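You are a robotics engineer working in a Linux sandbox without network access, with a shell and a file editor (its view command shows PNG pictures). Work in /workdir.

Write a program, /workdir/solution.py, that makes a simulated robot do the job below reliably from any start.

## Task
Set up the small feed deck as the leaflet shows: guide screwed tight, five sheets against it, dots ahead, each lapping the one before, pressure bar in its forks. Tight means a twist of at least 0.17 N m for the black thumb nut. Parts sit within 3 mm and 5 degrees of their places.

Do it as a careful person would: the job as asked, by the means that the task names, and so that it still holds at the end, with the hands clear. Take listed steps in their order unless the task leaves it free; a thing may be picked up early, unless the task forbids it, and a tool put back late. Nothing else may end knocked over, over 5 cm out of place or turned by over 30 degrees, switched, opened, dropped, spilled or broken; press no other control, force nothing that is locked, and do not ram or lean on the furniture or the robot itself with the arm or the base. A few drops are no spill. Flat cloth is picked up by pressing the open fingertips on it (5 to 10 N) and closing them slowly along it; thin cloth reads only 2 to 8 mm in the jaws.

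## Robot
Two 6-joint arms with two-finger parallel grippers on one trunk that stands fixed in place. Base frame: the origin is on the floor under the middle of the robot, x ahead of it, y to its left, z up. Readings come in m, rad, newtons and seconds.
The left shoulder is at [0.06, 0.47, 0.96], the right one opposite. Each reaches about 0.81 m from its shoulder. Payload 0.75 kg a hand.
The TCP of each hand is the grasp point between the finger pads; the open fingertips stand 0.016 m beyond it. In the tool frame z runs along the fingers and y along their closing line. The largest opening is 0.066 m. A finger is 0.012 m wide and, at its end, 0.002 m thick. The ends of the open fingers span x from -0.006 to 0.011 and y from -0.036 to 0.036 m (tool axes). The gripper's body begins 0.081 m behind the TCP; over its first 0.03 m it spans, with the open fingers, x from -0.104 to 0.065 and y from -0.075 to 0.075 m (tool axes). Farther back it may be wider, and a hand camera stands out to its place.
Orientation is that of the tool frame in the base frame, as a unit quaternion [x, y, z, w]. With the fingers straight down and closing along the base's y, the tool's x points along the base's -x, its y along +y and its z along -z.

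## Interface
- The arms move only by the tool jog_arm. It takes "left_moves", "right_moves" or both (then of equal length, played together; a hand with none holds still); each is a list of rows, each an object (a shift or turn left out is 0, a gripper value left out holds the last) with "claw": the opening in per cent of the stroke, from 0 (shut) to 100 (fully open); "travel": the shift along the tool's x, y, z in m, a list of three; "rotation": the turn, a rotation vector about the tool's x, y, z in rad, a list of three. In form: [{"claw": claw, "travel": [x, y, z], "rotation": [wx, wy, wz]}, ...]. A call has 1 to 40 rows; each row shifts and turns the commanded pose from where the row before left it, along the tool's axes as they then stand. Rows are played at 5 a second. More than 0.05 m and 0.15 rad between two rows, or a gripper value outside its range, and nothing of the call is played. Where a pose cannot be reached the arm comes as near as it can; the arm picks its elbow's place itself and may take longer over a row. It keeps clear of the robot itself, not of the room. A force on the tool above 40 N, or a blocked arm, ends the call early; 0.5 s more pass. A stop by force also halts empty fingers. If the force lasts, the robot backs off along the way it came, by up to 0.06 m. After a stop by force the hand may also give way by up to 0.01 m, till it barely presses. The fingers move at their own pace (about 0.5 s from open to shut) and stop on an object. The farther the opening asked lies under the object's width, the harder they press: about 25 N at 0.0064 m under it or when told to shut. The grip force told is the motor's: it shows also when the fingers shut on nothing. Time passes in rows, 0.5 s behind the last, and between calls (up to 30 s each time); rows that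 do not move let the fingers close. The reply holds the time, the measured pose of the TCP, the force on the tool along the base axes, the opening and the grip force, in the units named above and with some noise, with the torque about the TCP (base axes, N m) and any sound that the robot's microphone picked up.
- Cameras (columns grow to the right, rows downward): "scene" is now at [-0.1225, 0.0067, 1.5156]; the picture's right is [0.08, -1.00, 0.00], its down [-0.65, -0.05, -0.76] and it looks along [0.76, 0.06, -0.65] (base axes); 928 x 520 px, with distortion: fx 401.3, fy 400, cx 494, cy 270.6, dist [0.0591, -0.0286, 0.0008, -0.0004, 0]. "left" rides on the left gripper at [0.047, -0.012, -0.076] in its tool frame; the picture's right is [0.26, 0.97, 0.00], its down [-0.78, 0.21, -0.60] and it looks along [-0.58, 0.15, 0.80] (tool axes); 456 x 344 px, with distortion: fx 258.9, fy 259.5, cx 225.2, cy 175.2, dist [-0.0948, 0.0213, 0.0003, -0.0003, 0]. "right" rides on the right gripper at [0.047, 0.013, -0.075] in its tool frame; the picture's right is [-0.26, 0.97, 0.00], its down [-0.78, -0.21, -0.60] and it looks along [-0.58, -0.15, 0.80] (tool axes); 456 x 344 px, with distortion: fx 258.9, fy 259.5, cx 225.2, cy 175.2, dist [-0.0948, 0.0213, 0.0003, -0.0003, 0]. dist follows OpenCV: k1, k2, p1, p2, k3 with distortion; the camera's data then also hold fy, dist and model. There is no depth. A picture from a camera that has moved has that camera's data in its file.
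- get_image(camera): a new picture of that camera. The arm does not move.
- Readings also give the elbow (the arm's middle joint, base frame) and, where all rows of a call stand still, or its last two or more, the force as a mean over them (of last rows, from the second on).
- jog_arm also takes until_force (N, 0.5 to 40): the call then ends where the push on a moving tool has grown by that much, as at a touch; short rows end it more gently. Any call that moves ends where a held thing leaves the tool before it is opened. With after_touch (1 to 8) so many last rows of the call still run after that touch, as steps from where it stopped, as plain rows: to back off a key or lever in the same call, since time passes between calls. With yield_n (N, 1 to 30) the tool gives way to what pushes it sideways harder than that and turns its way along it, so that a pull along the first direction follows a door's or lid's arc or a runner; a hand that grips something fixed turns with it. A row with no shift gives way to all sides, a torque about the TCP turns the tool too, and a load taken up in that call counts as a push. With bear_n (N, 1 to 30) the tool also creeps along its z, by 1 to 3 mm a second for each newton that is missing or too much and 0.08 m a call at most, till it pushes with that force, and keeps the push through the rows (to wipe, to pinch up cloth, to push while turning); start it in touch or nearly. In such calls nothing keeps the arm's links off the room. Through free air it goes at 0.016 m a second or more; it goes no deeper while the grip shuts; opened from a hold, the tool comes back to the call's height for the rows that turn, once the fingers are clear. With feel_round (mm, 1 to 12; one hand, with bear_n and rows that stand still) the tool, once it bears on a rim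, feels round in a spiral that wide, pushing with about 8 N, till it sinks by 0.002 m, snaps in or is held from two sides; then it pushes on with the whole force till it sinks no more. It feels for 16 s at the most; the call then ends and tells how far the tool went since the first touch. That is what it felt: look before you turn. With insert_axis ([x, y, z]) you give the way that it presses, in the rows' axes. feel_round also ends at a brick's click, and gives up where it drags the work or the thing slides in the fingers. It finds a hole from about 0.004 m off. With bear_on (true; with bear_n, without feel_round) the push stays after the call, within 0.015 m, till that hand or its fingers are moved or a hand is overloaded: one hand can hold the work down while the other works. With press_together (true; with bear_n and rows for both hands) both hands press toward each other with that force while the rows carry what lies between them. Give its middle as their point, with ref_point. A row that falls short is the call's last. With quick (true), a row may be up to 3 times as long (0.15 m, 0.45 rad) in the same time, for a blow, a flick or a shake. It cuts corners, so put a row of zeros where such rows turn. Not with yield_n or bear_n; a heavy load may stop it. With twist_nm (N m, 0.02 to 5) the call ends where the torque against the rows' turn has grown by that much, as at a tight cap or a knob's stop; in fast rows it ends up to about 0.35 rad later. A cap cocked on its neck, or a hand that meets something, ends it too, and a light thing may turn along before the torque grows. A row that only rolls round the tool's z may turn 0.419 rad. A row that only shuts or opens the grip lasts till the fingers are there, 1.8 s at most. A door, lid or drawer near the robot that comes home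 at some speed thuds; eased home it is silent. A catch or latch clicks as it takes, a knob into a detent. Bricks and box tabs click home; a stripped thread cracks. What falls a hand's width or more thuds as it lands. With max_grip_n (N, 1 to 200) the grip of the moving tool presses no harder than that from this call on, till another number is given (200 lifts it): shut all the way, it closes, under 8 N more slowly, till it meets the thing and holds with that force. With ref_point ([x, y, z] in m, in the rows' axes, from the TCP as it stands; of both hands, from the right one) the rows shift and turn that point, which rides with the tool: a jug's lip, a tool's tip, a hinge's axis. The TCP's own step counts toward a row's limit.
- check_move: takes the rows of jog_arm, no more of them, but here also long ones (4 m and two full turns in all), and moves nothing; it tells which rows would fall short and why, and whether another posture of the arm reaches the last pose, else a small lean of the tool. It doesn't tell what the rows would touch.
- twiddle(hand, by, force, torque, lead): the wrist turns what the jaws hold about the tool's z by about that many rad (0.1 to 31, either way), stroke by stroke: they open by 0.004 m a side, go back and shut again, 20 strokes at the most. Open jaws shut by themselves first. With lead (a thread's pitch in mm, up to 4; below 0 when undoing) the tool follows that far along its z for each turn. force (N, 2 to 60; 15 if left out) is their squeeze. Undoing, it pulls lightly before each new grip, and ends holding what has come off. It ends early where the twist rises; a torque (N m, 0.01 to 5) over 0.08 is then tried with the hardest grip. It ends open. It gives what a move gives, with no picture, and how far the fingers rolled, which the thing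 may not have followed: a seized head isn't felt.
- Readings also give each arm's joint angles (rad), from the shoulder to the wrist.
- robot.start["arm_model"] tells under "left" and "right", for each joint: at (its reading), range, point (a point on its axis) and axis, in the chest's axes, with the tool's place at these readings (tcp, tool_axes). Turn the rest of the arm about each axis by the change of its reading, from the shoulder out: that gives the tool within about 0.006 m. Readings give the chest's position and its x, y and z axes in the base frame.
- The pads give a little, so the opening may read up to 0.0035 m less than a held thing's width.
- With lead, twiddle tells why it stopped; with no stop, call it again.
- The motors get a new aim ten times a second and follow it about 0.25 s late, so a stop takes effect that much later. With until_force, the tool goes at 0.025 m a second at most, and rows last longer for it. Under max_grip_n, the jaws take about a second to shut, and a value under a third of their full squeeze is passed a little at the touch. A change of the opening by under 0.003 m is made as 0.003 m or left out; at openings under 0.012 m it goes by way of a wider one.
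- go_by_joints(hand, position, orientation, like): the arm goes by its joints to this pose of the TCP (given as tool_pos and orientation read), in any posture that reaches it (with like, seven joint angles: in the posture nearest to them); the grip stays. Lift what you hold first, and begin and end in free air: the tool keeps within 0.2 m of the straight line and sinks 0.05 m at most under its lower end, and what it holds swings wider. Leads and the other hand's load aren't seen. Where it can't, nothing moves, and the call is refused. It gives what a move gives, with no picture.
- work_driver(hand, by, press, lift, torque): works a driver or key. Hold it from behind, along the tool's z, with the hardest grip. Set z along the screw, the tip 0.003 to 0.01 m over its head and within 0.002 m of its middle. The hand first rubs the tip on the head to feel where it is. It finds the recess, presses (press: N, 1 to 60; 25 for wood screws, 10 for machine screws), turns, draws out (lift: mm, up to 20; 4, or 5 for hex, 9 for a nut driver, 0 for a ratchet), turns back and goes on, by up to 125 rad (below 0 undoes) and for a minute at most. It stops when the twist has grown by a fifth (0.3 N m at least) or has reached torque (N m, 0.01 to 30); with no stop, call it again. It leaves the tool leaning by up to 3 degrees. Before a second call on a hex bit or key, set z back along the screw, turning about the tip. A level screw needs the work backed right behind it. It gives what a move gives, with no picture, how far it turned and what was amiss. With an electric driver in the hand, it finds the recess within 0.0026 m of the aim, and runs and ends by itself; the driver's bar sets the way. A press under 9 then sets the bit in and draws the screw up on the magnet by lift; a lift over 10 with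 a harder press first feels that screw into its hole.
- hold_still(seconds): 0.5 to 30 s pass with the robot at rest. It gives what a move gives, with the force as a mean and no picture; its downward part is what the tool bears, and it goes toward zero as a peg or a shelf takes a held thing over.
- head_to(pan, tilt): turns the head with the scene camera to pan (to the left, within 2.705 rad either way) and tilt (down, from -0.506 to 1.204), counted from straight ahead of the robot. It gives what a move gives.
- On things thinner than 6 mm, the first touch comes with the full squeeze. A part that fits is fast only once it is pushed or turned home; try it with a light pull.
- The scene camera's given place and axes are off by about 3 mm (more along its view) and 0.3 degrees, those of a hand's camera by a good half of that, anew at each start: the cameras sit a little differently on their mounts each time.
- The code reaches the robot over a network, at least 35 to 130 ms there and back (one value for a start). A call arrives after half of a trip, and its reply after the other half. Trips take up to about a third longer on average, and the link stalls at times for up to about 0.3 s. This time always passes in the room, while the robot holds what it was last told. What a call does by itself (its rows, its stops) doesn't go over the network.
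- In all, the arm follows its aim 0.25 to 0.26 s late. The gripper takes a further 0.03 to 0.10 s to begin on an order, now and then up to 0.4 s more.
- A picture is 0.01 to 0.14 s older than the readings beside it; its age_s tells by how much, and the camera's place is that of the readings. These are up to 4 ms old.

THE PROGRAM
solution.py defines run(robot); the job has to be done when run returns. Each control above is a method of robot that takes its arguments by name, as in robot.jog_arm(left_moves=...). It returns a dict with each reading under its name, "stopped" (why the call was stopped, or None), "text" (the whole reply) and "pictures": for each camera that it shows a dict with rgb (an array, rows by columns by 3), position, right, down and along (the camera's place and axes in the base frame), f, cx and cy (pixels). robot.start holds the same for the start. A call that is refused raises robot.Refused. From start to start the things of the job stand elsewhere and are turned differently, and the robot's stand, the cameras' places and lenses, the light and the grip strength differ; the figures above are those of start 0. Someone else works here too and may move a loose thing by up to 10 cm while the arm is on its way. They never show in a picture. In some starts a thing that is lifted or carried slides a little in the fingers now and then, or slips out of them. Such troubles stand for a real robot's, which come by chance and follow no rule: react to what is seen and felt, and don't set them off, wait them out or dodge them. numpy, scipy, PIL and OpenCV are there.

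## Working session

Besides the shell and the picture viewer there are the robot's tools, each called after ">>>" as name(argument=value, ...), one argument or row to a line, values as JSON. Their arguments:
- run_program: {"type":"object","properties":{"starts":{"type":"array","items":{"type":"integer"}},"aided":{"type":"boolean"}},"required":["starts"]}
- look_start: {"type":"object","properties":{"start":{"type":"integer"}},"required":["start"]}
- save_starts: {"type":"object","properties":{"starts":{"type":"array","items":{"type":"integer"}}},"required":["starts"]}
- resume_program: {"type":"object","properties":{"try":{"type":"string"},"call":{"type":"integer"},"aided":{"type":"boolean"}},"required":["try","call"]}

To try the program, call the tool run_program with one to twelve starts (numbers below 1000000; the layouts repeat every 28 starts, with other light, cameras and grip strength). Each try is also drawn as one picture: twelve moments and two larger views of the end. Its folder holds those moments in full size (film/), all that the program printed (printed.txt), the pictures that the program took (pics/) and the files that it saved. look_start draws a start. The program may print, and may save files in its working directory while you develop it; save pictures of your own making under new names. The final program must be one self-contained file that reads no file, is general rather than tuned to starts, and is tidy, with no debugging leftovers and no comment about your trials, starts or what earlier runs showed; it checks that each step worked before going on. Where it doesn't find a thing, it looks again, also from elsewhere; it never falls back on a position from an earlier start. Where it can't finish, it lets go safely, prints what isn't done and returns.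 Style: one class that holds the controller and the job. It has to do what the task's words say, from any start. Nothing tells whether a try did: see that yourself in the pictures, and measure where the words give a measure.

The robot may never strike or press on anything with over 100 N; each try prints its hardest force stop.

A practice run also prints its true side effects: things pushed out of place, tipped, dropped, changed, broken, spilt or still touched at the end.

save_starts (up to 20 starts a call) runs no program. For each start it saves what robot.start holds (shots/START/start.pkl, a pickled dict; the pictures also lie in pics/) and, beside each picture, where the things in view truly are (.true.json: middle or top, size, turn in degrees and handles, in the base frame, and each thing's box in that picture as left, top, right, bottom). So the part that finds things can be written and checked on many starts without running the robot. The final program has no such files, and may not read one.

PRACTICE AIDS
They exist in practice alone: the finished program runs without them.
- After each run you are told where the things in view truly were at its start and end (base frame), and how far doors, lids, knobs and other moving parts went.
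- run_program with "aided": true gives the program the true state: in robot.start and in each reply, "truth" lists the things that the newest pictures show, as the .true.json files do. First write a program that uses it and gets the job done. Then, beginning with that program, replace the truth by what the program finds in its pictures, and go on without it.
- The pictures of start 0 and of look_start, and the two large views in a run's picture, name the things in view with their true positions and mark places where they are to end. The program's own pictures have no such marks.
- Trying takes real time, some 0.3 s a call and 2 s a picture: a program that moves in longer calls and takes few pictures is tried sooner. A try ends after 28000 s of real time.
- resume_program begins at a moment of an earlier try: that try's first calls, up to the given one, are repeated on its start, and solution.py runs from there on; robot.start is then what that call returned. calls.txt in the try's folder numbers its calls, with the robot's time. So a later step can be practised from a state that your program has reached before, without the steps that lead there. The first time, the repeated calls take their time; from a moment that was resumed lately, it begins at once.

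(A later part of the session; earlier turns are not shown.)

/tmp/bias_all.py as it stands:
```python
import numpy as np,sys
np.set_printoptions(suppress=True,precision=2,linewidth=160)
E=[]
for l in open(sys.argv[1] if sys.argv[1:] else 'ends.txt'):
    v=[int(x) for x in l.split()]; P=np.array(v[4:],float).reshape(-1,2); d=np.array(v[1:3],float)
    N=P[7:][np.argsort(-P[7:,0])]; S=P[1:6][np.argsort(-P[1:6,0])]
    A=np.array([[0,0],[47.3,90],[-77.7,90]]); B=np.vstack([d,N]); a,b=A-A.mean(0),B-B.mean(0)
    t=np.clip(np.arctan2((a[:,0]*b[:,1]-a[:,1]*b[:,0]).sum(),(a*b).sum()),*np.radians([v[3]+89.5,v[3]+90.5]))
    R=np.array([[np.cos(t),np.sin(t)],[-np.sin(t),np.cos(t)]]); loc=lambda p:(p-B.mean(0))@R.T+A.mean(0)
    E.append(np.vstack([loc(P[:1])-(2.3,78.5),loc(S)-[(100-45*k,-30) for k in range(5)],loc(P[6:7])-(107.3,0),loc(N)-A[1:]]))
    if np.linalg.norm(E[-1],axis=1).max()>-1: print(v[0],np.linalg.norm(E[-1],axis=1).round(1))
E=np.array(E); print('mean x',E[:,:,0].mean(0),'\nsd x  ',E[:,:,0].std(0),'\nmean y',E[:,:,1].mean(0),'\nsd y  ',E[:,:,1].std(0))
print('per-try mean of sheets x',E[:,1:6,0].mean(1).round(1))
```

```bash
cd /workdir && cat job1.py
```

```text
# ---------------------------------------------------------------- what the readings miss

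# The error of an arm: its joints' offsets, a shift and turn of its base, a shift of the tool,
# and a shift and turn that hold only near the present posture.
ERROR_SIZES = np.array([0.012, 0.015, 0.015, 0.05, 0.05, 0.05] + [0.007] * 3 + [0.005] * 3 + [0.001] * 3
                       + [0.0007] * 3 + [0.003] * 3)

# The doubt in a camera's aim (rad) up to which the deck is matched without a search.
SURE_AIM = 0.015

# Views from which an arm learns its errors: the tool's height (m), and its swing, pitch and roll (rad).
CALIBRATION_VIEWS = ((0.2, 0, 0, 0), (0.14, 0.5, 0.3, 0), (0.16, -0.5, -0.1, 0.15), (0.14, 0, 0.2, -0.25))


def error_slopes(pose):
    """How the errors other than the joints' shift and turn the tool."""
    eye, zero = np.eye(3), np.zeros((3, 3))
    lever = np.cross(eye, pose[:3, 3] - [0.45, 0, 0.78]).T
    return np.block([[eye, lever, pose[:3, :3], eye, zero], [zero, eye, zero, zero, eye]])


def true_of(arm, read):
    pose, _ = forward(arm.side, joints_for(arm.side, read) + arm.error[:6])
    return nudged(pose, error_slopes(pose) @ arm.error[6:], pose[:3, 3])


def as_mounted(arm, pose):
    return nudged(pose, -error_slopes(pose) @ arm.error[6:], pose[:3, 3])


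def joints_to(arm, target):
    """The joint readings at which the tool truly stands at the target, or as near as it reaches."""
    return joints_for(arm.side, drawn_in(arm.side, as_mounted(arm, target), WRIST_REACH + 0.005)) - arm.error[:6]


def strain(arm, tool):
    """The cost of a pose for an arm, which grows toward the end of its reach and near the robot's own plate."""
    if np.linalg.norm(wrist_of(arm.side, tool)) > WRIST_REACH + 0.04:
        return np.inf
    pose = as_mounted(arm, tool)
    reach, joints = np.linalg.norm(wrist_of(arm.side, pose)), joints_for(arm.side, pose) - arm.error[:6]
    if reach > WRIST_REACH or np.any(joints < JOINT_LOW) or np.any(joints > JOINT_HIGH):
        return np.inf
    room = distances([ARM_PLATE], carry(forward(arm.side, joints)[0], OPEN_HAND)).min() if tool[0, 3] < 0.33 else 1
    return (max(reach - 0.565, 0) / 0.025) ** 2 + max(abs(joints[5]) - 2, 0) + (max(0.022 - room, 0) / 0.005) ** 2


class FeedDeckJob:
    """Controls both arms and sets up the feed deck."""

    def __init__(self, robot):
        self.robot = robot
        self.arms = [self.new_arm('left', -1), self.new_arm('right', 1)]
        self.deck = None
        self.parts, self.stands = [], []
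        self.setbacks = 0
        self.chance = np.random.default_rng(0)

    def new_arm(self, name, side):
        start = self.robot.start
        read = self.reading(start, name)
        mount = inverse(read) @ make_view(start['pictures'][name]).pose
        return SimpleNamespace(name=name, side=side, read=read, aim=read, tool=read, given_mount=mount, mount=mount,
                               width=start[name + '_gripper_width'], angles=start[name + '_joint angles'],
                               parked=False, pressed=False, aim_known=False,
                               held=None, grip=None, grip_width=None, origin=None,
                               lead=np.zeros(6), error=np.zeros(len(ERROR_SIZES)), doubt=np.diag(ERROR_SIZES ** 2))

    # ------------------------------------------------------------ readings

    @staticmethod
    def reading(reply, name):
        return frame(reply[name + '_tool_pos'], Rotation.from_quat(reply[name + '_orientation']).as_matrix())

    def note(self, arm, read):
        """Takes in a new reading of the tool's pose; what was known only of the old posture fades."""
        step = gap(arm.read, read)
        fade = np.ones(len(ERROR_SIZES))
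        fade[-6:] = np.exp(-(np.linalg.norm(step[:3]) + 0.2 * np.linalg.norm(step[3:])) / 0.2)
        arm.error = arm.error * fade
        arm.doubt = arm.doubt * np.outer(fade, fade) + np.diag((1 - fade ** 2) * ERROR_SIZES ** 2)
        arm.read, arm.tool = read, true_of(arm, read)
        if arm.held:
            arm.held.pose = arm.tool @ inverse(arm.grip)

    def take_in(self, arm, reply):
        self.note(arm, self.reading(reply, arm.name))
        arm.width, arm.angles = reply[arm.name + '_gripper_width'], reply[arm.name + '_joint angles']
        arm.pressed = np.linalg.norm(np.divide(reply[arm.name + '_wrist_force'], FREE_FORCE)) > 1
        return reply

    @staticmethod
    def holds(arm, kind):
        return max(kind.width - 0.0045, 0.0008) < arm.width < kind.width + 0.004

    # ------------------------------------------------------------ moving

    def play(self, arm, aims, **options):
        """Takes the commanded pose through these poses; a number among them is an opening."""
        rows, start = [], arm.tool
        for aim in aims:
            if np.isscalar(aim):
                rows.append({'claw': float(np.clip(100 * aim / FULL_OPENING, 0, 100))})
                continue
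            for pose in between(arm.aim, aim, 0.049, 0.148):
                step = inverse(arm.aim) @ pose
                rows.append({'travel': step[:3, 3].tolist(), 'rotation': turn_of(step).tolist()})
                arm.aim = pose
        for first in range(0, len(rows), 40):
            reply = self.take_in(arm, self.robot.jog_arm(**{arm.name + '_moves': rows[first:first + 40]}, **options))
            if reply['stopped']:
                self.forget_aim(arm)
                break
            if 'out of reach' in reply['text']:
                arm.aim, arm.aim_known = forward(arm.side, joints_for(arm.side, arm.read) + arm.lead)[0], False
        if arm.held and not self.holds(arm, arm.held.kind):
            part, arm.held, back = arm.held, None, gap(arm.tool, start)[:2]
            part.lost, part.trail = True, unit(back) * min(np.linalg.norm(back), 0.08)
            raise RuntimeError('the %s slipped out of the fingers' % part.kind.name)
        return reply

    @staticmethod
    def forget_aim(arm):
        """After a stop the commanded pose is about where the tool is, and known only roughly."""
        arm.aim, arm.lead, arm.aim_known = arm.read, np.zeros(6), False

    def renew_aim(self, arm):
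        """Sets the commanded pose anew. Needs free air."""
        aim = forward(arm.side, joints_for(arm.side, arm.read) + SAG)[0]
        try:
            self.take_in(arm, self.robot.go_by_joints(
                hand=arm.name, position=aim[:3, 3].tolist(), like=list(arm.angles),
                orientation=Rotation.from_matrix(aim[:3, :3]).as_quat().tolist()))
        except self.robot.Refused:
            return
        arm.aim, arm.lead, arm.aim_known = aim, SAG, True

    def steer(self, arm, path, **options):
        """Goes through joint readings, leading each joint by the play that its friction gives it."""
        arm.parked = False
        start = joints = joints_for(arm.side, arm.read)
        way, aims = np.zeros(6), []
        for wanted in path:
            if not np.isscalar(wanted):
                moving = np.abs(wanted - joints) * JOINT_LEVER > 0.3 * MM
                way, joints = np.where(moving, np.sign(wanted - joints), way), np.where(moving, wanted, joints)
                wanted = forward(arm.side, wanted + arm.lead + way * JOINT_PLAY)[0]
            aims.append(wanted)
        return self.play(arm, aims, **options), start, way

    def glide(self, arm, path, **options):
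        """Steers through free air, and learns where the middle of each joint's play now lies."""
        reply, start, way = self.steer(arm, path, **options)
        if reply['stopped']:
            raise RuntimeError('the %s arm was stopped: %s' % (arm.name, reply['stopped']))
        miss = gap(arm.read, arm.aim)
        if np.linalg.norm(miss[:3]) > 0.06 or np.linalg.norm(miss[3:]) > 0.25:
            self.forget_aim(arm)
            raise RuntimeError('the %s arm did not follow' % arm.name)
        joints = joints_for(arm.side, arm.read)
        off = joints_for(arm.side, arm.aim) - joints - arm.lead
        slid = np.clip(way * (joints - start) / JOINT_PLAY - 0.2, 0, 0.8)
        arm.lead = arm.lead + np.where(np.abs(off) > JOINT_PLAY, 0.8 * (off - np.sign(off) * JOINT_PLAY),
                                       slid * (off - way * JOINT_PLAY))
        return reply

    def follow(self, arm, poses, **options):
        return self.glide(arm, [pose if np.isscalar(pose) else joints_to(arm, pose) for pose in poses], **options)

    def go(self, arm, target, pace=0.035, **options):
        return self.follow(arm, between(arm.tool, target, pace), **options)

    def correction(self, arm, target, weights):
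        """Joint readings that mend the tool's error with little movement of the stiffest joints."""
        joints = joints_for(arm.side, arm.read)
        slopes = forward(arm.side, joints)[1] * weights[:, None]
        miss, cost = gap(arm.tool, target) * weights, (8 * JOINT_PLAY * JOINT_LEVER) ** 2
        step = np.linalg.solve(slopes.T @ slopes + np.diag(cost), slopes.T @ miss)
        cost = np.where(np.abs(step) * JOINT_LEVER > 0.4 * MM, cost, 1e3)
        return joints + np.linalg.solve(slopes.T @ slopes + np.diag(cost), slopes.T @ miss)

    def settle(self, arm, target, level=0.7, height=1.0, yaw=1.0, tries=8):
        """Corrects the tool's pose till it is within these limits (mm and degrees), or presses on something.

        The level limit may be a pair, for x and y.
        """
        weights = 0.7 * MM / np.r_[np.r_[level * np.ones(2), height] * MM, np.radians([1.2, 1.2, yaw])]
        for attempt in range(tries + 1):
            miss = gap(arm.tool, target) * weights / (0.7 * MM)
            if max(np.hypot(*miss[:2]), abs(miss[2]), np.hypot(*miss[3:5]), abs(miss[5])) < 1 + 0.06 * attempt:
                return True
            if attempt == tries or attempt and arm.pressed:
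                return False
            self.glide(arm, [self.correction(arm, target, weights)])

    def ease(self, arm, lead):
        """Takes the push off a hand that was held up, and goes back to the lead that its joints had before."""
        arm.lead = lead
        self.steer(arm, [joints_for(arm.side, arm.read)])

    def reach(self, arm, target, *limits):
        """Settles the tool at a target that it has to get to."""
        lead = arm.lead
        if not self.settle(arm, target, *limits, tries=10) and np.linalg.norm(gap(arm.tool, target)[:3]) > 3 * MM:
            self.ease(arm, lead)
            raise RuntimeError('the %s hand does not get where it should' % arm.name)

    def stir(self, arm, radius, twist, turns=3):
        """Circles the tool level from the wrist, out to a radius and back, while it twists to and fro."""
        joints = joints_for(arm.side, arm.read)
        slopes = forward(arm.side, joints)[1][[0, 1, 5], 3:]
        shares = np.linspace(0, 1, 9 * turns + 1)[1:]
        reach, angles = radius * np.abs(np.sin(np.pi * shares)) ** 0.7, 2 * np.pi * turns * shares
        steps = np.c_[reach * np.cos(angles), reach * np.sin(angles), twist * np.sin(1.67 * angles)]
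        steps[-1] = 0
        self.steer(arm, [joints + np.r_[0, 0, 0, np.linalg.solve(slopes, step)] for step in steps])

    def travel(self, arm, target):
        """Goes up, across and down to a pose, with the other arm out of the way."""
        for other in self.arms:
            if other is not arm and not other.parked:
                self.park(other)
        self.cross(arm, target)

    def route(self, arm, target, height):
        """The poses of a way up, across at this height or above, and down."""
        stops = [shifted(pose, UP * max(self.ground() + height - pose[2, 3], 0)) for pose in (arm.tool, target)]
        first, last = (np.r_[pose[:3, 3], joints_to(arm, pose)] for pose in stops)
        stops[1:1] = [frame(stop[:3], forward(arm.side, stop[3:])[0][:3, :3])
                      for stop in np.linspace(first, last, int(np.abs(last - first)[[3, 8]].sum() / 1.7) + 2)[1:-1]]
        across = [pose for start, end in zip(stops, stops[1:]) for pose in between(start, end, 0.03)]
        return between(arm.tool, stops[0], 0.025), [stops[0]] + across, between(stops[-1], target, 0.025)

    def cross(self, arm, target):
        """Goes up, across and down to a pose; what the hand holds is carried no higher than it must be."""
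        step, heights, points = gap(arm.tool, target), [0.125], hand_points(arm.width)[0]
        if np.linalg.norm(step[:2]) < 0.015 and np.linalg.norm(step[3:]) < 0.15:
            heights = [0.0]
        elif arm.held:
            heights = np.arange(0.06, 0.17, 0.012)
            points = np.vstack([points, carry(inverse(arm.grip), outline_of(arm.held.solids, 15 * MM))])
        for height in heights:
            up, across, down = self.route(arm, target, height)
            if all(distances(self.obstacles(arm.held), carry(pose, points)).min() > 0.032 for pose in across):
                break
        if not arm.aim_known:
            self.follow(arm, up)
            self.renew_aim(arm)
            up = []
        self.follow(arm, up + across + down)

    def park(self, arm):
        self.cross(arm, frame([0.3, -0.52 * arm.side, 1.08], DOWN))
        arm.parked = True

    def ground(self):
        return TABLE_HEIGHT if self.deck is None else self.deck[2, 3]

    # ------------------------------------------------------------ looking

    def look(self, arm):
        """A picture from the hand's camera, with the pose that this camera truly has."""
        view = make_view(self.robot.get_image(camera=arm.name)['pictures'][arm.name])
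        self.note(arm, view.pose @ inverse(arm.given_mount))
        view.pose = arm.tool @ arm.mount
        hide_fingers(view, arm.mount, arm.width)
        return view

    def bodies(self, but=None):
        """The board, the stands of the sheets, and the parts whose places are known."""
        parts = [(part.solids, part.pose) for part in self.parts if part is not but and not part.lost]
        return [(BOARD, self.deck)] + self.stands + parts

    def scenery(self):
        return [(LEAFLET[0], self.deck @ LEAFLET[1]), ARM_PLATE]

    def obstacles(self, but=None):
        if self.deck is None:
            return []
        return [(DECK, self.deck)] + self.scenery() + self.bodies(but)

    def match_deck(self, view, pivot, spread, angle):
        """Lays the deck onto a picture from a camera whose aim is in doubt by this angle.

        Most of its edges run along the feed and also fit when shifted that way, so in much doubt shifts are tried.
        """
        deck = [(DECK, self.deck)] + [(part.solids, part.pose) for part in self.parts if part.landmark]
        others = self.scenery() + self.bodies()
        if angle <= SURE_AIM:
            return fit_edges(view, deck, others, pivot, spread, (7, 4, 2.5, 2), along=True)
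        fits = []
        for shift in np.outer([0, -0.015, 0.015, -0.03, 0.03], self.deck[:3, 0]):
            moved, rest = ([(solids, shifted(pose, shift)) for solids, pose in group] for group in (deck, others))
            aim = search_aim(view, moved, rest, min(3 * angle, 0.15))
            step = np.r_[shift + np.cross(aim, pivot + shift - view.pose[:3, 3]), aim]
            fits.append(fit_edges(view, deck, others, pivot, spread, (12, 10, 8, 6, 4, 2.5, 2), step=step, along=True))
            if fits[-1].share > 0.85:
                break
        return max(fits, key=lambda fit: fit.share - 0.002 * fit.step @ np.linalg.solve(spread, fit.step))

    def locate_hand(self, arm, view):
        """Corrects the arm's errors by how the deck lies in a picture of its camera; gives the share of it that fits.

        Where the deck does not show, it has been moved or is covered; every other attempt assumes the second.
        """
        pivot = arm.tool[:3, 3]
        slopes = np.c_[forward(arm.side, joints_for(arm.side, arm.tool))[1], error_slopes(arm.tool)]
        spread = slopes @ arm.doubt @ slopes.T
        angle = max(np.sqrt(np.trace(spread[3:, 3:])), np.sqrt(np.trace(spread[:3, :3])) / 0.3)
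        fit = self.match_deck(view, pivot, spread, angle)
        if fit.share < 0.33 and len(fit.good) > 150 and angle <= SURE_AIM and self.setbacks % 2 == 0:
            raise RuntimeError('the deck is not where it should be')
        if fit.share < 0.58 or fit.count < 30:
            return 0.0
        gain = arm.doubt @ slopes.T @ np.linalg.inv(spread)
        wanted, before = inverse(nudged(np.eye(4), fit.step, pivot)) @ arm.tool, arm.error
        for _ in range(3):
            arm.error = before + gain @ (gap(true_of(arm, arm.read), wanted) + slopes @ (arm.error - before))
        arm.doubt = arm.doubt - gain @ (spread - fit.spread) @ gain.T
        self.note(arm, arm.read)
        view.pose = arm.tool @ arm.mount
        return fit.share

    def viewpoint(self, arm, point, height, swing=0.0, pitch=0.0, roll=0.0):
        """A pose with the tool this high over the board from which the hand's camera sees a point."""
        way = point - shoulder_of(arm.side)
        axes = tool_axes(np.arctan2(way[1], way[0]) + swing, pitch, roll)
        along, offset = axes @ arm.mount[:3, 2], axes @ arm.mount[:3, 3]
        eye = point + along * (self.ground() + height + offset[2] - point[2]) / along[2]
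        pose = drawn_in(arm.side, frame(eye - offset, axes), WRIST_REACH - 0.01)
        return shifted(pose, UP * max(PLATE_TOP + 0.05 - pose[2, 3], 0) * (pose[0, 3] < PLATE_FRONT + 0.13))

    def observe(self, point, height=0.125, swing=0.0):
        """A picture of a point from the nearer hand; the one that is out already counts as a little nearer."""
        arm = min(self.arms, key=lambda arm: np.linalg.norm(point - shoulder_of(arm.side)) + 0.1 * arm.parked)
        poses = [self.viewpoint(arm, point, height, swing + more) for more in (0, 0.5, -0.5, 1.0, -1.0)]
        beside = point[None] - [0.035, 0, 0.01]
        self.travel(arm, min(poses, key=lambda pose: screened([ARM_PLATE], (pose @ arm.mount)[:3, 3], beside)[0]))
        view = self.look(arm)
        self.locate_hand(arm, view)
        return view

    def calibrate(self, arm):
        """Learns where the camera sits on the hand, and how the arm's readings err, from views of the deck."""
        arm.error, arm.doubt = np.zeros(len(ERROR_SIZES)), np.diag(ERROR_SIZES ** 2)
        shots, mounts, shares = [], [arm.given_mount], []
        middle = carry(self.deck, [0.01, 0, BED * MM])
        for height, swing, pitch, roll in np.roll(CALIBRATION_VIEWS, self.setbacks, 0):
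            self.travel(arm, self.viewpoint(arm, middle, height, swing * arm.side, pitch, roll * arm.side))
            self.take_in(arm, self.robot.hold_still(seconds=0.5))
            shots.append(make_view(self.robot.get_image(camera=arm.name)['pictures'][arm.name]))
            mounts.append(inverse(arm.read) @ shots[-1].pose)
        arm.given_mount = nudged(mounts[0], np.mean([gap(mounts[0], mount) for mount in mounts], 0), mounts[0][:3, 3])
        arm.mount = mount_from_fingers(shots, arm.given_mount)
        for view in shots:
            self.note(arm, view.pose @ inverse(arm.given_mount))
            view.pose = arm.tool @ arm.mount
            hide_fingers(view, arm.mount, arm.width)
            shares.append(self.locate_hand(arm, view))
        if np.median(shares) < 0.74 - 0.03 * self.setbacks:
            raise RuntimeError('the %s hand could not make out the deck' % arm.name)

    def overview(self, pan=0.0, tilt=0.95):
        """A picture from the head with both arms out of the way."""
        for arm in self.arms:
            if not arm.parked:
                self.park(arm)
        self.robot.head_to(pan=pan, tilt=tilt)
        return make_view(self.robot.get_image(camera='scene')['pictures']['scene'])

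    def deck_in(self, view):
        """The pose of the deck in a picture from the head, or None. Once it is known, its height stays."""
        known, best = [] if self.deck is None else [self.deck], (0, None)
        found = search_level(view, DECK, frame([0.48, 0, self.ground()]), [], (0.2, 0.3),
                             np.radians([0, -5, 5, -10, 10]), width=2.0)
        for pose in known + likeliest(found, 3):
            fit = fit_edges(view, [(DECK, pose)], [(BOARD, pose)] + self.parts_on_deck(pose), pose[:3, 3],
                            spread_of(20, 0.1 if known else 15, 0.2, 4), (5, 4, 3, 2, 2), 6 * MM, along=True)
            if fit.share > 0.45 and fit.count > 1.05 * best[0]:
                pose = nudged(pose, fit.step, pose[:3, 3])
                best = fit.count, frame(pose[:3, 3], about('z', yaw_of(pose)))
        return best[1]

    def on_deck(self, part):
        """Whether a part lies on the deck, or was last seen there."""
        return (part.pose is not None and part.pose[2, 3] > self.ground() + 0.03
                and distances([(DECK_BLOCK, self.deck)], part.pose[None, :3, 3])[0] < 0.05)

    def parts_on_deck(self, deck):
        return [(part.solids, deck @ inverse(self.deck) @ part.pose)
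                for part in filter(self.on_deck, self.parts) if not part.lost]

    def find_deck(self):
        """Finds the deck from the head, if need be with the head turned; what lies on a shifted deck goes along."""
        for pan, tilt in ((0.0, 0.95), (0.2, 0.85), (-0.2, 1.05)):
            view = self.overview(pan, tilt)
            deck = self.deck_in(view)
            if deck is None:
                continue
            if self.deck is None:
                self.deck = deck
            elif np.linalg.norm(gap(self.deck, deck)[:2]) > 5 * MM or abs(gap(self.deck, deck)[5]) > 0.02:
                deck[2, 3] = self.ground()
                for part in list(filter(self.on_deck, self.parts)):
                    part.pose = deck @ inverse(self.deck) @ part.pose
                self.deck = deck
                for arm in self.arms:
                    arm.doubt = arm.doubt + np.diag(ERROR_SIZES ** 2 * (np.arange(len(ERROR_SIZES)) >= 6))
            return view
        raise RuntimeError('the deck was not found')
```

>>> run_program(
  starts=[196,197,198,199,200,201,202,203,204,205,206,207],
  aided=false,
)

```text
start 196: the program ran to its end; ended at 1200 s after 700 calls; force stops 0; side effects: none; picture: runs/086_start196/film.png
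truly, at the start (base frame, m): small feed deck middle [0.544, -0.093, 0.774], turned -88.0 degrees; aluminium guide middle [0.544, -0.288, 0.746], turned -88.0 degrees; small tag sheet middle [0.474, 0.095, 0.746], turned 4.0 degrees; small tag sheet middle [0.472, 0.179, 0.746], turned 1.0 degrees; small tag sheet middle [0.47, 0.263, 0.746], turned 3.0 degrees; small tag sheet middle [0.653, 0.158, 0.746], turned 0.0 degrees; small tag sheet middle [0.65, 0.242, 0.746], turned 3.0 degrees; pressure bar middle [0.578, -0.441, 0.758], turned 2.0 degrees; black thumb nut middle [0.507, -0.355, 0.743], turned -110.0 degrees; black thumb nut middle [0.601, -0.377, 0.743], turned 112.0 degrees; feed deck board middle [0.649, -0.09, 0.742], turned -88.0 degrees
truly, at the end (base frame, m): small feed deck middle [0.545, -0.093, 0.774], turned -88.0 degrees; aluminium guide middle [0.544, -0.014, 0.782], turned -88.0 degrees; small tag sheet middle [0.511, -0.123, 0.78], turned -88.0 degrees; small tag sheet middle [0.554, -0.122, 0.78], turned -89.0 degrees; small tag sheet middle [0.465, -0.125, 0.78], turned -88.0 degrees; small tag sheet middle [0.6, -0.121, 0.78], turned -89.0 degrees; small tag sheet middle [0.646, -0.121, 0.778], turned -89.0 degrees; pressure bar middle [0.651, -0.09, 0.802], turned -89.0 degrees; black thumb nut middle [0.464, -0.005, 0.782], turned -100.0 degrees; black thumb nut middle [0.589, -0.002, 0.782], turned 169.0 degrees; folded red t-shirt middle [0.531, -0.625, 0.761], turned -89.0 degrees; folded red t-shirt middle [0.53, -0.633, 0.74], turned -91.0 degrees
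The feed deck is set up.

start 197: the program ran to its end; ended at 920 s after 481 calls; force stops 0; side effects: none; picture: runs/086_start197/film.png
truly, at the start (base frame, m): small feed deck middle [0.491, 0.003, 0.774], turned -89.0 degrees; aluminium guide middle [0.491, -0.192, 0.746], turned -89.0 degrees; small tag sheet middle [0.422, 0.191, 0.746], turned 3.0 degrees; small tag sheet middle [0.419, 0.275, 0.746], turned 0.0 degrees; small tag sheet middle [0.417, 0.359, 0.746], turned 2.0 degrees; small tag sheet middle [0.6, 0.254, 0.746], turned -1.0 degrees; small tag sheet middle [0.598, 0.338, 0.746], turned 2.0 degrees; pressure bar middle [0.525, -0.345, 0.758], turned 1.0 degrees; black thumb nut middle [0.565, -0.288, 0.743], turned 30.0 degrees; black thumb nut middle [0.633, -0.185, 0.743], turned -28.0 degrees; feed deck board middle [0.596, 0.005, 0.742], turned -89.0 degrees
truly, at the end (base frame, m): small feed deck middle [0.491, 0.003, 0.774], turned -89.0 degrees; aluminium guide middle [0.491, 0.082, 0.782], turned -88.0 degrees; small tag sheet middle [0.546, -0.026, 0.78], turned -89.0 degrees; small tag sheet middle [0.456, -0.028, 0.78], turned -89.0 degrees; small tag sheet middle [0.411, -0.029, 0.78], turned -89.0 degrees; small tag sheet middle [0.591, -0.026, 0.778], turned -88.0 degrees; small tag sheet middle [0.501, -0.026, 0.78], turned -88.0 degrees; pressure bar middle [0.597, 0.006, 0.802], turned -89.0 degrees; black thumb nut middle [0.536, 0.094, 0.782], turned -21.0 degrees; black thumb nut middle [0.411, 0.091, 0.782], turned 24.0 degrees; folded red t-shirt middle [0.481, -0.525, 0.761], turned -89.0 degrees; folded red t-shirt middle [0.48, -0.533, 0.74], turned -91.0 degrees
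The feed deck is set up.

start 198: the program ran to its end; ended at 1096 s after 545 calls; force stops 0; side effects: none; picture: runs/086_start198/film.png
truly, at the start (base frame, m): small feed deck middle [0.434, -0.05, 0.774], turned -90.0 degrees; aluminium guide middle [0.429, -0.245, 0.746], turned -90.0 degrees; small tag sheet middle [0.368, 0.14, 0.746], turned 2.0 degrees; small tag sheet middle [0.368, 0.224, 0.746], turned -1.0 degrees; small tag sheet middle [0.368, 0.308, 0.746], turned 1.0 degrees; small tag sheet middle [0.548, 0.198, 0.746], turned -2.0 degrees; small tag sheet middle [0.548, 0.282, 0.746], turned 1.0 degrees; pressure bar middle [0.46, -0.399, 0.758], turned 0.0 degrees; black thumb nut middle [0.419, -0.341, 0.743], turned -122.0 degrees; black thumb nut middle [0.588, -0.275, 0.743], turned 169.0 degrees; feed deck board middle [0.539, -0.05, 0.742], turned -90.0 degrees
truly, at the end (base frame, m): small feed deck middle [0.433, -0.05, 0.774], turned -90.0 degrees; aluminium guide middle [0.436, 0.029, 0.782], turned -89.0 degrees; small tag sheet middle [0.441, -0.078, 0.78], turned -89.0 degrees; small tag sheet middle [0.398, -0.079, 0.78], turned -89.0 degrees; small tag sheet middle [0.352, -0.08, 0.78], turned -90.0 degrees; small tag sheet middle [0.533, -0.079, 0.778], turned -90.0 degrees; small tag sheet middle [0.488, -0.079, 0.78], turned -90.0 degrees; pressure bar middle [0.539, -0.05, 0.803], turned -90.0 degrees; black thumb nut middle [0.355, 0.04, 0.782], turned -111.0 degrees; black thumb nut middle [0.48, 0.041, 0.782], turned 150.0 degrees; folded red t-shirt middle [0.431, -0.575, 0.761], turned -89.0 degrees; folded red t-shirt middle [0.43, -0.583, 0.74], turned -91.0 degrees
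Setback: the sheet slipped out of the fingers.
Setback: the sheet slipped out of the fingers.
The feed deck is set up.

start 199: the program ran to its end; ended at 1042 s after 574 calls; force stops 0; side effects: none; picture: runs/086_start199/film.png
truly, at the start (base frame, m): small feed deck middle [0.527, -0.15, 0.774], turned -90.0 degrees; aluminium guide middle [0.522, -0.345, 0.746], turned -90.0 degrees; small tag sheet middle [0.462, 0.04, 0.746], turned 2.0 degrees; small tag sheet middle [0.462, 0.124, 0.746], turned -1.0 degrees; small tag sheet middle [0.462, 0.208, 0.746], turned 1.0 degrees; small tag sheet middle [0.642, 0.098, 0.746], turned -2.0 degrees; small tag sheet middle [0.642, 0.182, 0.746], turned 1.0 degrees; pressure bar middle [0.552, -0.499, 0.758], turned 0.0 degrees; black thumb nut middle [0.604, -0.41, 0.743], turned 167.0 degrees; black thumb nut middle [0.645, -0.42, 0.743], turned 179.0 degrees; feed deck board middle [0.632, -0.15, 0.742], turned -90.0 degrees
truly, at the end (base frame, m): small feed deck middle [0.527, -0.15, 0.774], turned -90.0 degrees; aluminium guide middle [0.53, -0.072, 0.782], turned -90.0 degrees; small tag sheet middle [0.628, -0.179, 0.778], turned -90.0 degrees; small tag sheet middle [0.491, -0.18, 0.78], turned -90.0 degrees; small tag sheet middle [0.448, -0.18, 0.78], turned -90.0 degrees; small tag sheet middle [0.537, -0.18, 0.78], turned -90.0 degrees; small tag sheet middle [0.582, -0.179, 0.78], turned -90.0 degrees; pressure bar middle [0.633, -0.149, 0.802], turned -90.0 degrees; black thumb nut middle [0.449, -0.06, 0.782], turned 160.0 degrees; black thumb nut middle [0.574, -0.06, 0.782], turned -140.0 degrees; folded red t-shirt middle [0.531, -0.675, 0.761], turned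 -89.0 degrees; folded red t-shirt middle [0.53, -0.683, 0.74], turned -91.0 degrees
The feed deck is set up.

start 200: the program ran to its end; ended at 1034 s after 532 calls; force stops 0; side effects: none; picture: runs/086_start200/film.png
truly, at the start (base frame, m): small feed deck middle [0.451, -0.153, 0.774], turned -90.0 degrees; aluminium guide middle [0.446, -0.348, 0.746], turned -90.0 degrees; small tag sheet middle [0.386, 0.037, 0.746], turned 2.0 degrees; small tag sheet middle [0.386, 0.121, 0.746], turned -1.0 degrees; small tag sheet middle [0.386, 0.205, 0.746], turned 1.0 degrees; small tag sheet middle [0.566, 0.095, 0.746], turned -2.0 degrees; small tag sheet middle [0.566, 0.179, 0.746], turned 1.0 degrees; pressure bar middle [0.476, -0.501, 0.758], turned 0.0 degrees; black thumb nut middle [0.292, -0.312, 0.743], turned 115.0 degrees; black thumb nut middle [0.317, -0.462, 0.743], turned 52.0 degrees; feed deck board middle [0.556, -0.153, 0.742], turned -90.0 degrees
truly, at the end (base frame, m): small feed deck middle [0.451, -0.153, 0.774], turned -90.0 degrees; aluminium guide middle [0.454, -0.074, 0.782], turned -90.0 degrees; small tag sheet middle [0.551, -0.182, 0.778], turned -90.0 degrees; small tag sheet middle [0.416, -0.182, 0.78], turned -90.0 degrees; small tag sheet middle [0.369, -0.182, 0.78], turned -90.0 degrees; small tag sheet middle [0.461, -0.182, 0.78], turned -90.0 degrees; small tag sheet middle [0.506, -0.182, 0.78], turned -90.0 degrees; pressure bar middle [0.558, -0.153, 0.802], turned -90.0 degrees; black thumb nut middle [0.498, -0.063, 0.782], turned 123.0 degrees; black thumb nut middle [0.373, -0.063, 0.782], turned 42.0 degrees; folded red t-shirt middle [0.431, -0.675, 0.761], turned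 -89.0 degrees; folded red t-shirt middle [0.43, -0.683, 0.74], turned -91.0 degrees
Setback: the sheet does not lie at its place.
The feed deck is set up.

start 201: the program ran to its end; ended at 898 s after 459 calls; force stops 0; side effects: none; picture: runs/086_start201/film.png
truly, at the start (base frame, m): small feed deck middle [0.477, -0.043, 0.774], turned -90.0 degrees; aluminium guide middle [0.473, -0.238, 0.746], turned -90.0 degrees; small tag sheet middle [0.411, 0.147, 0.746], turned 2.0 degrees; small tag sheet middle [0.411, 0.231, 0.746], turned -1.0 degrees; small tag sheet middle [0.41, 0.315, 0.746], turned 1.0 degrees; small tag sheet middle [0.591, 0.205, 0.746], turned -2.0 degrees; small tag sheet middle [0.59, 0.289, 0.746], turned 1.0 degrees; pressure bar middle [0.504, -0.392, 0.758], turned 0.0 degrees; black thumb nut middle [0.559, -0.307, 0.743], turned -106.0 degrees; black thumb nut middle [0.342, -0.327, 0.743], turned -124.0 degrees; feed deck board middle [0.582, -0.043, 0.742], turned -90.0 degrees
truly, at the end (base frame, m): small feed deck middle [0.477, -0.043, 0.774], turned -90.0 degrees; aluminium guide middle [0.479, 0.035, 0.782], turned -89.0 degrees; small tag sheet middle [0.488, -0.072, 0.78], turned -90.0 degrees; small tag sheet middle [0.442, -0.073, 0.78], turned -90.0 degrees; small tag sheet middle [0.397, -0.074, 0.78], turned -90.0 degrees; small tag sheet middle [0.577, -0.071, 0.778], turned -90.0 degrees; small tag sheet middle [0.532, -0.073, 0.78], turned -90.0 degrees; pressure bar middle [0.585, -0.044, 0.802], turned -90.0 degrees; black thumb nut middle [0.524, 0.047, 0.782], turned -68.0 degrees; black thumb nut middle [0.399, 0.046, 0.782], turned 169.0 degrees; folded red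 t-shirt middle [0.481, -0.575, 0.761], turned -89.0 degrees; folded red t-shirt middle [0.48, -0.583, 0.74], turned -91.0 degrees
Setback: the nut is no longer under the hand.
The feed deck is set up.

start 202: the program ran to its end; ended at 943 s after 437 calls; force stops 0; side effects: none; picture: runs/086_start202/film.png
truly, at the start (base frame, m): small feed deck middle [0.394, -0.141, 0.774], turned -90.0 degrees; aluminium guide middle [0.389, -0.336, 0.746], turned -90.0 degrees; small tag sheet middle [0.328, 0.048, 0.746], turned 2.0 degrees; small tag sheet middle [0.328, 0.132, 0.746], turned -1.0 degrees; small tag sheet middle [0.327, 0.216, 0.746], turned 1.0 degrees; small tag sheet middle [0.508, 0.107, 0.746], turned -2.0 degrees; small tag sheet middle [0.508, 0.191, 0.746], turned 1.0 degrees; pressure bar middle [0.42, -0.49, 0.758], turned 0.0 degrees; black thumb nut middle [0.252, -0.331, 0.743], turned 13.0 degrees; black thumb nut middle [0.495, -0.43, 0.743], turned -151.0 degrees; feed deck board middle [0.499, -0.141, 0.742], turned -90.0 degrees; feed deck leaflet middle [0.674, -0.14, 0.869], turned -90.0 degrees
truly, at the end (base frame, m): small feed deck middle [0.393, -0.141, 0.774], turned -90.0 degrees; aluminium guide middle [0.395, -0.063, 0.782], turned -90.0 degrees; small tag sheet middle [0.493, -0.17, 0.778], turned -90.0 degrees; small tag sheet middle [0.36, -0.172, 0.78], turned -90.0 degrees; small tag sheet middle [0.313, -0.171, 0.78], turned -90.0 degrees; small tag sheet middle [0.448, -0.171, 0.78], turned -89.0 degrees; small tag sheet middle [0.403, -0.172, 0.78], turned -90.0 degrees; pressure bar middle [0.502, -0.14, 0.802], turned -90.0 degrees; black thumb nut middle [0.315, -0.051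, 0.782], turned -147.0 degrees; black thumb nut middle [0.44, -0.051, 0.782], turned 174.0 degrees; folded red t-shirt middle [0.381, -0.675, 0.761], turned -89.0 degrees; folded red t-shirt middle [0.38, -0.683, 0.74], turned -91.0 degrees
Setback: the nut is no longer under the hand.
The feed deck is set up.

start 203: the program ran to its end; ended at 957 s after 487 calls; force stops 0; side effects: none; picture: runs/086_start203/film.png
truly, at the start (base frame, m): small feed deck middle [0.45, -0.098, 0.774], turned -90.0 degrees; aluminium guide middle [0.445, -0.293, 0.746], turned -90.0 degrees; small tag sheet middle [0.385, 0.091, 0.746], turned 2.0 degrees; small tag sheet middle [0.385, 0.175, 0.746], turned -1.0 degrees; small tag sheet middle [0.385, 0.259, 0.746], turned 1.0 degrees; small tag sheet middle [0.565, 0.15, 0.746], turned -2.0 degrees; small tag sheet middle [0.565, 0.234, 0.746], turned 1.0 degrees; pressure bar middle [0.476, -0.447, 0.758], turned 0.0 degrees; black thumb nut middle [0.36, -0.39, 0.743], turned 77.0 degrees; black thumb nut middle [0.601, -0.354, 0.743], turned 98.0 degrees; feed deck board middle [0.555, -0.098, 0.742], turned -90.0 degrees
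truly, at the end (base frame, m): small feed deck middle [0.45, -0.098, 0.774], turned -90.0 degrees; aluminium guide middle [0.452, -0.02, 0.782], turned -90.0 degrees; small tag sheet middle [0.551, -0.128, 0.778], turned -90.0 degrees; small tag sheet middle [0.415, -0.128, 0.78], turned -90.0 degrees; small tag sheet middle [0.369, -0.128, 0.78], turned -90.0 degrees; small tag sheet middle [0.505, -0.128, 0.78], turned -90.0 degrees; small tag sheet middle [0.459, -0.129, 0.78], turned -90.0 degrees; pressure bar middle [0.557, -0.099, 0.802], turned -90.0 degrees; black thumb nut middle [0.372, -0.008, 0.782], turned 74.0 degrees; black thumb nut middle [0.497, -0.008, 0.782], turned 140.0 degrees; folded red t-shirt middle [0.431, -0.625, 0.761], turned -89.0 degrees; folded red t-shirt middle [0.43, -0.633, 0.74], turned -91.0 degrees
The feed deck is set up.

start 204: the program ran to its end; ended at 898 s after 461 calls; force stops 0; side effects: none; picture: runs/086_start204/film.png
truly, at the start (base frame, m): small feed deck middle [0.402, 0.057, 0.774], turned -89.0 degrees; aluminium guide middle [0.401, -0.138, 0.746], turned -89.0 degrees; small tag sheet middle [0.334, 0.246, 0.746], turned 3.0 degrees; small tag sheet middle [0.332, 0.33, 0.746], turned 0.0 degrees; small tag sheet middle [0.33, 0.413, 0.746], turned 2.0 degrees; small tag sheet middle [0.512, 0.307, 0.746], turned -1.0 degrees; small tag sheet middle [0.511, 0.391, 0.746], turned 2.0 degrees; pressure bar middle [0.434, -0.291, 0.758], turned 1.0 degrees; black thumb nut middle [0.285, -0.264, 0.743], turned -90.0 degrees; black thumb nut middle [0.495, -0.201, 0.743], turned -26.0 degrees; feed deck board middle [0.507, 0.059, 0.742], turned -89.0 degrees; feed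 deck leaflet middle [0.683, 0.062, 0.869], turned -89.0 degrees
truly, at the end (base frame, m): small feed deck middle [0.402, 0.057, 0.774], turned -89.0 degrees; aluminium guide middle [0.402, 0.136, 0.782], turned -89.0 degrees; small tag sheet middle [0.458, 0.028, 0.78], turned -89.0 degrees; small tag sheet middle [0.413, 0.027, 0.78], turned -89.0 degrees; small tag sheet middle [0.323, 0.024, 0.78], turned -89.0 degrees; small tag sheet middle [0.368, 0.026, 0.78], turned -89.0 degrees; small tag sheet middle [0.502, 0.029, 0.778], turned -89.0 degrees; pressure bar middle [0.509, 0.059, 0.802], turned -89.0 degrees; black thumb nut middle [0.447, 0.148, 0.782], turned -110.0 degrees; black thumb nut middle [0.322, 0.146, 0.782], turned 26.0 degrees; folded red t-shirt middle [0.381, -0.475, 0.761], turned -89.0 degrees; folded red t-shirt middle [0.38, -0.483, 0.74], turned -91.0 degrees
The feed deck is set up.

start 205: the program ran to its end; ended at 1013 s after 473 calls; force stops 0; side effects: none; picture: runs/086_start205/film.png
truly, at the start (base frame, m): small feed deck middle [0.385, -0.095, 0.774], turned -89.0 degrees; aluminium guide middle [0.385, -0.29, 0.746], turned -89.0 degrees; small tag sheet middle [0.315, 0.093, 0.746], turned 3.0 degrees; small tag sheet middle [0.313, 0.177, 0.746], turned 0.0 degrees; small tag sheet middle [0.31, 0.261, 0.746], turned 2.0 degrees; small tag sheet middle [0.493, 0.156, 0.746], turned -1.0 degrees; small tag sheet middle [0.491, 0.24, 0.746], turned 2.0 degrees; pressure bar middle [0.418, -0.443, 0.758], turned 1.0 degrees; black thumb nut middle [0.409, -0.384, 0.743], turned 37.0 degrees; black thumb nut middle [0.247, -0.295, 0.743], turned 6.0 degrees; feed deck board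 middle [0.489, -0.092, 0.742], turned -89.0 degrees; feed deck leaflet middle [0.665, -0.088, 0.869], turned -89.0 degrees
truly, at the end (base frame, m): small feed deck middle [0.385, -0.095, 0.774], turned -89.0 degrees; aluminium guide middle [0.384, -0.016, 0.782], turned -88.0 degrees; small tag sheet middle [0.486, -0.122, 0.778], turned -89.0 degrees; small tag sheet middle [0.35, -0.125, 0.78], turned -88.0 degrees; small tag sheet middle [0.305, -0.128, 0.78], turned -88.0 degrees; small tag sheet middle [0.441, -0.124, 0.78], turned -89.0 degrees; small tag sheet middle [0.396, -0.124, 0.78], turned -88.0 degrees; pressure bar middle [0.493, -0.091, 0.803], turned -89.0 degrees; black thumb nut middle [0.429, -0.004, 0.782], turned 52.0 degrees; black thumb nut middle [0.304, -0.007, 0.782], turned -117.0 degrees; folded red t-shirt middle [0.381, -0.625, 0.761], turned -89.0 degrees; folded red t-shirt middle [0.38, -0.633, 0.74], turned -91.0 degrees
Setback: the guide is no longer under the hand.
Setback: the nut is no longer under the hand.
The feed deck is set up.

start 206: the program ran to its end; ended at 919 s after 414 calls; force stops 0; side effects: none; picture: runs/086_start206/film.png
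truly, at the start (base frame, m): small feed deck middle [0.377, -0.1, 0.774], turned -90.0 degrees; aluminium guide middle [0.372, -0.295, 0.746], turned -90.0 degrees; small tag sheet middle [0.312, 0.09, 0.746], turned 2.0 degrees; small tag sheet middle [0.312, 0.174, 0.746], turned -1.0 degrees; small tag sheet middle [0.312, 0.258, 0.746], turned 1.0 degrees; small tag sheet middle [0.492, 0.148, 0.746], turned -2.0 degrees; small tag sheet middle [0.492, 0.232, 0.746], turned 1.0 degrees; pressure bar middle [0.402, -0.449, 0.758], turned 0.0 degrees; black thumb nut middle [0.233, -0.258, 0.743], turned 98.0 degrees; black thumb nut middle [0.512, -0.304, 0.743], turned -109.0 degrees; feed deck board middle [0.482, -0.1, 0.742], turned -90.0 degrees; feed deck leaflet middle [0.658, -0.1, 0.869], turned -90.0 degrees
truly, at the end (base frame, m): small feed deck middle [0.377, -0.1, 0.774], turned -90.0 degrees; aluminium guide middle [0.379, -0.021, 0.782], turned -90.0 degrees; small tag sheet middle [0.476, -0.13, 0.778], turned -90.0 degrees; small tag sheet middle [0.341, -0.129, 0.78], turned -90.0 degrees; small tag sheet middle [0.297, -0.13, 0.78], turned -90.0 degrees; small tag sheet middle [0.43, -0.13, 0.78], turned -90.0 degrees; small tag sheet middle [0.386, -0.129, 0.78], turned -90.0 degrees; pressure bar middle [0.483, -0.1, 0.802], turned -90.0 degrees; black thumb nut middle [0.299, -0.01, 0.782], turned 127.0 degrees; black thumb nut middle [0.424, -0.01, 0.782], turned -96.0 degrees; folded red t-shirt middle [0.381, -0.625, 0.761], turned -89.0 degrees; folded red t-shirt middle [0.38, -0.633, 0.74], turned -91.0 degrees
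The feed deck is set up.

start 207: the program ran to its end; ended at 1061 s after 507 calls; force stops 0; side effects: none; picture: runs/086_start207/film.png
truly, at the start (base frame, m): small feed deck middle [0.447, -0.047, 0.774], turned -90.0 degrees; aluminium guide middle [0.442, -0.242, 0.746], turned -90.0 degrees; small tag sheet middle [0.383, 0.143, 0.746], turned 2.0 degrees; small tag sheet middle [0.383, 0.227, 0.746], turned -1.0 degrees; small tag sheet middle [0.383, 0.311, 0.746], turned 1.0 degrees; small tag sheet middle [0.563, 0.201, 0.746], turned -2.0 degrees; small tag sheet middle [0.563, 0.285, 0.746], turned 1.0 degrees; pressure bar middle [0.472, -0.395, 0.758], turned 0.0 degrees; black thumb nut middle [0.29, -0.227, 0.743], turned 148.0 degrees; black thumb nut middle [0.539, -0.34, 0.743], turned 134.0 degrees; feed deck board middle [0.552, -0.047, 0.742], turned -90.0 degrees
truly, at the end (base frame, m): small feed deck middle [0.447, -0.046, 0.774], turned -90.0 degrees; aluminium guide middle [0.45, 0.032, 0.782], turned -90.0 degrees; small tag sheet middle [0.456, -0.076, 0.78], turned -90.0 degrees; small tag sheet middle [0.412, -0.076, 0.78], turned -90.0 degrees; small tag sheet middle [0.366, -0.076, 0.78], turned -90.0 degrees; small tag sheet middle [0.548, -0.075, 0.778], turned -90.0 degrees; small tag sheet middle [0.502, -0.076, 0.78], turned -90.0 degrees; pressure bar middle [0.555, -0.047, 0.802], turned -90.0 degrees; black thumb nut middle [0.369, 0.044, 0.782], turned 12.0 degrees; black thumb nut middle [0.494, 0.044, 0.782], turned 122.0 degrees; folded red t-shirt middle [0.431, -0.575, 0.761], turned -89.0 degrees; folded red t-shirt middle [0.43, -0.583, 0.74], turned -91.0 degrees
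Setback: the sheet slipped out of the fingers.
Setback: the sheet slipped out of the fingers.
The feed deck is set up.
```

```bash
cd /workdir && cat > ends86.txt <<'E'
196 545 -93 -88 544 -14 511 -123 554 -122 465 -125 600 -121 646 -121 651 -90 464 -5 589 -2
197 491 3 -89 491 82 546 -26 456 -28 411 -29 591 -26 501 -26 597 6 536 94 411 91
198 433 -50 -90 436 29 441 -78 398 -79 352 -80 533 -79 488 -79 539 -50 355 40 480 41
199 527 -150 -90 530 -72 628 -179 491 -180 448 -180 537 -180 582 -179 633 -149 449 -60 574 -60
200 451 -153 -90 454 -74 551 -182 416 -182 369 -182 461 -182 506 -182 558 -153 498 -63 373 -63
201 477 -43 -90 479 35 488 -72 442 -73 397 -74 577 -71 532 -73 585 -44 524 47 399 46
202 393 -141 -90 395 -63 493 -170 360 -172 313 -171 448 -171 403 -172 502 -140 315 -51 440 -51
203 450 -98 -90 452 -20 551 -128 415 -128 369 -128 505 -128 459 -129 557 -99 372 -8 497 -8
204 402 57 -89 402 136 458 28 413 27 323 24 368 26 502 29 509 59 447 148 322 146
205 385 -95 -89 384 -16 486 -122 350 -125 305 -128 441 -124 396 -124 493 -91 429 -4 304 -7
206 377 -100 -90 379 -21 476 -130 341 -129 297 -130 430 -130 386 -129 483 -100 299 -10 424 -10
207 447 -46 -90 450 32 456 -76 412 -76 366 -76 548 -75 502 -76 555 -47 369 44 494 44
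E
python3 /tmp/bias_all.py ends86.txt | head -12; cat ends86.txt >> ends.txt
echo; cat runs/08[456]_start*/printed.txt | sort | uniq -c | sort -rn; echo tries with slips: $(grep -l slipped runs/08[456]_start*/printed.txt | wc -l); echo tries with setbacks: $(grep -l Setback runs/08[456]_start*/printed.txt | wc -l)
cmp solution.py runs/086_start207/solution.py && cmp solution.py runs/084_start172/solution.py && echo same; grep -n "open(\|truth\|pickle\|^class \|print(" solution.py
```

```text
196 [0.7 1.1 0.6 1.6 1.2 0.6 0.8 0.4 0.4]
197 [0.6 1.6 0.7 1.1 0.7 0.7 1.3 0.1 0. ]
198 [1.  0.3 0.4 2.8 0.9 1.3 1.7 0.4 0.1]
199 [1.1 1.4 0.9 0.1 0.9 1.1 1.5 0.1 0.1]
200 [1.  0.9 0.9 1.  1.  2.2 0.2 0.1 0.1]
201 [0.2 1.7 0.4 1.4 0.6 0.4 1.5 0.1 0.2]
202 [0.5 0.9 0.1 1.  2.3 0.1 2.  0.1 0.1]
203 [0.5 1.1 0.1 1.4 0.1 0.9 1.2 0.1 0.1]
204 [0.5 0.3 0.8 0.9 0.9 1.8 0.3 0.2 0.4]
205 [0.8 1.  1.  1.2 1.  0.9 1.8 0.3 0.4]
206 [0.5 0.9 1.9 1.3 1.4 0.1 1.2 0.1 0.1]
207 [1.1 1.4 0.1 0.9 0.1 0.9 1.4 0.1 0.1]

     36 The feed deck is set up.
     17 Setback: the sheet slipped out of the fingers.
      6 Setback: the nut is no longer under the hand.
      3 Setback: the guide is not where it should be.
      2 Setback: the sheet does not lie at its place.
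      2 Setback: the right hand does not get where it should.
      2 Setback: the nut slipped out of the fingers.
      2 Setback: the nut is not where it should be.
      2 Setback: the nut is not to be seen at its place.
      1 Setback: the sheet was not between the fingers.
      1 Setback: the nut sits askew in the fingers.
      1 Setback: the guide slipped out of the fingers.
      1 Setback: the guide is no longer under the hand.
      1 Setback: the guide is held up on its way down.
      1 Setback: the bar does not lie at its place.
      1 Setback: no hand can take the sheet to its place.
tries with slips: 13
tries with setbacks: 21
same
827:class FeedDeckJob:
1343:    def lies_open(self, part, view):
1364:                    if self.recognise(part, view) and self.lies_open(part, view):
2024:                print('Setback: %s.' % setback)
2048:        print('Not done: %s.' % ', '.join(step[0] for step in steps) if steps else 'The feed deck is set up.')
```

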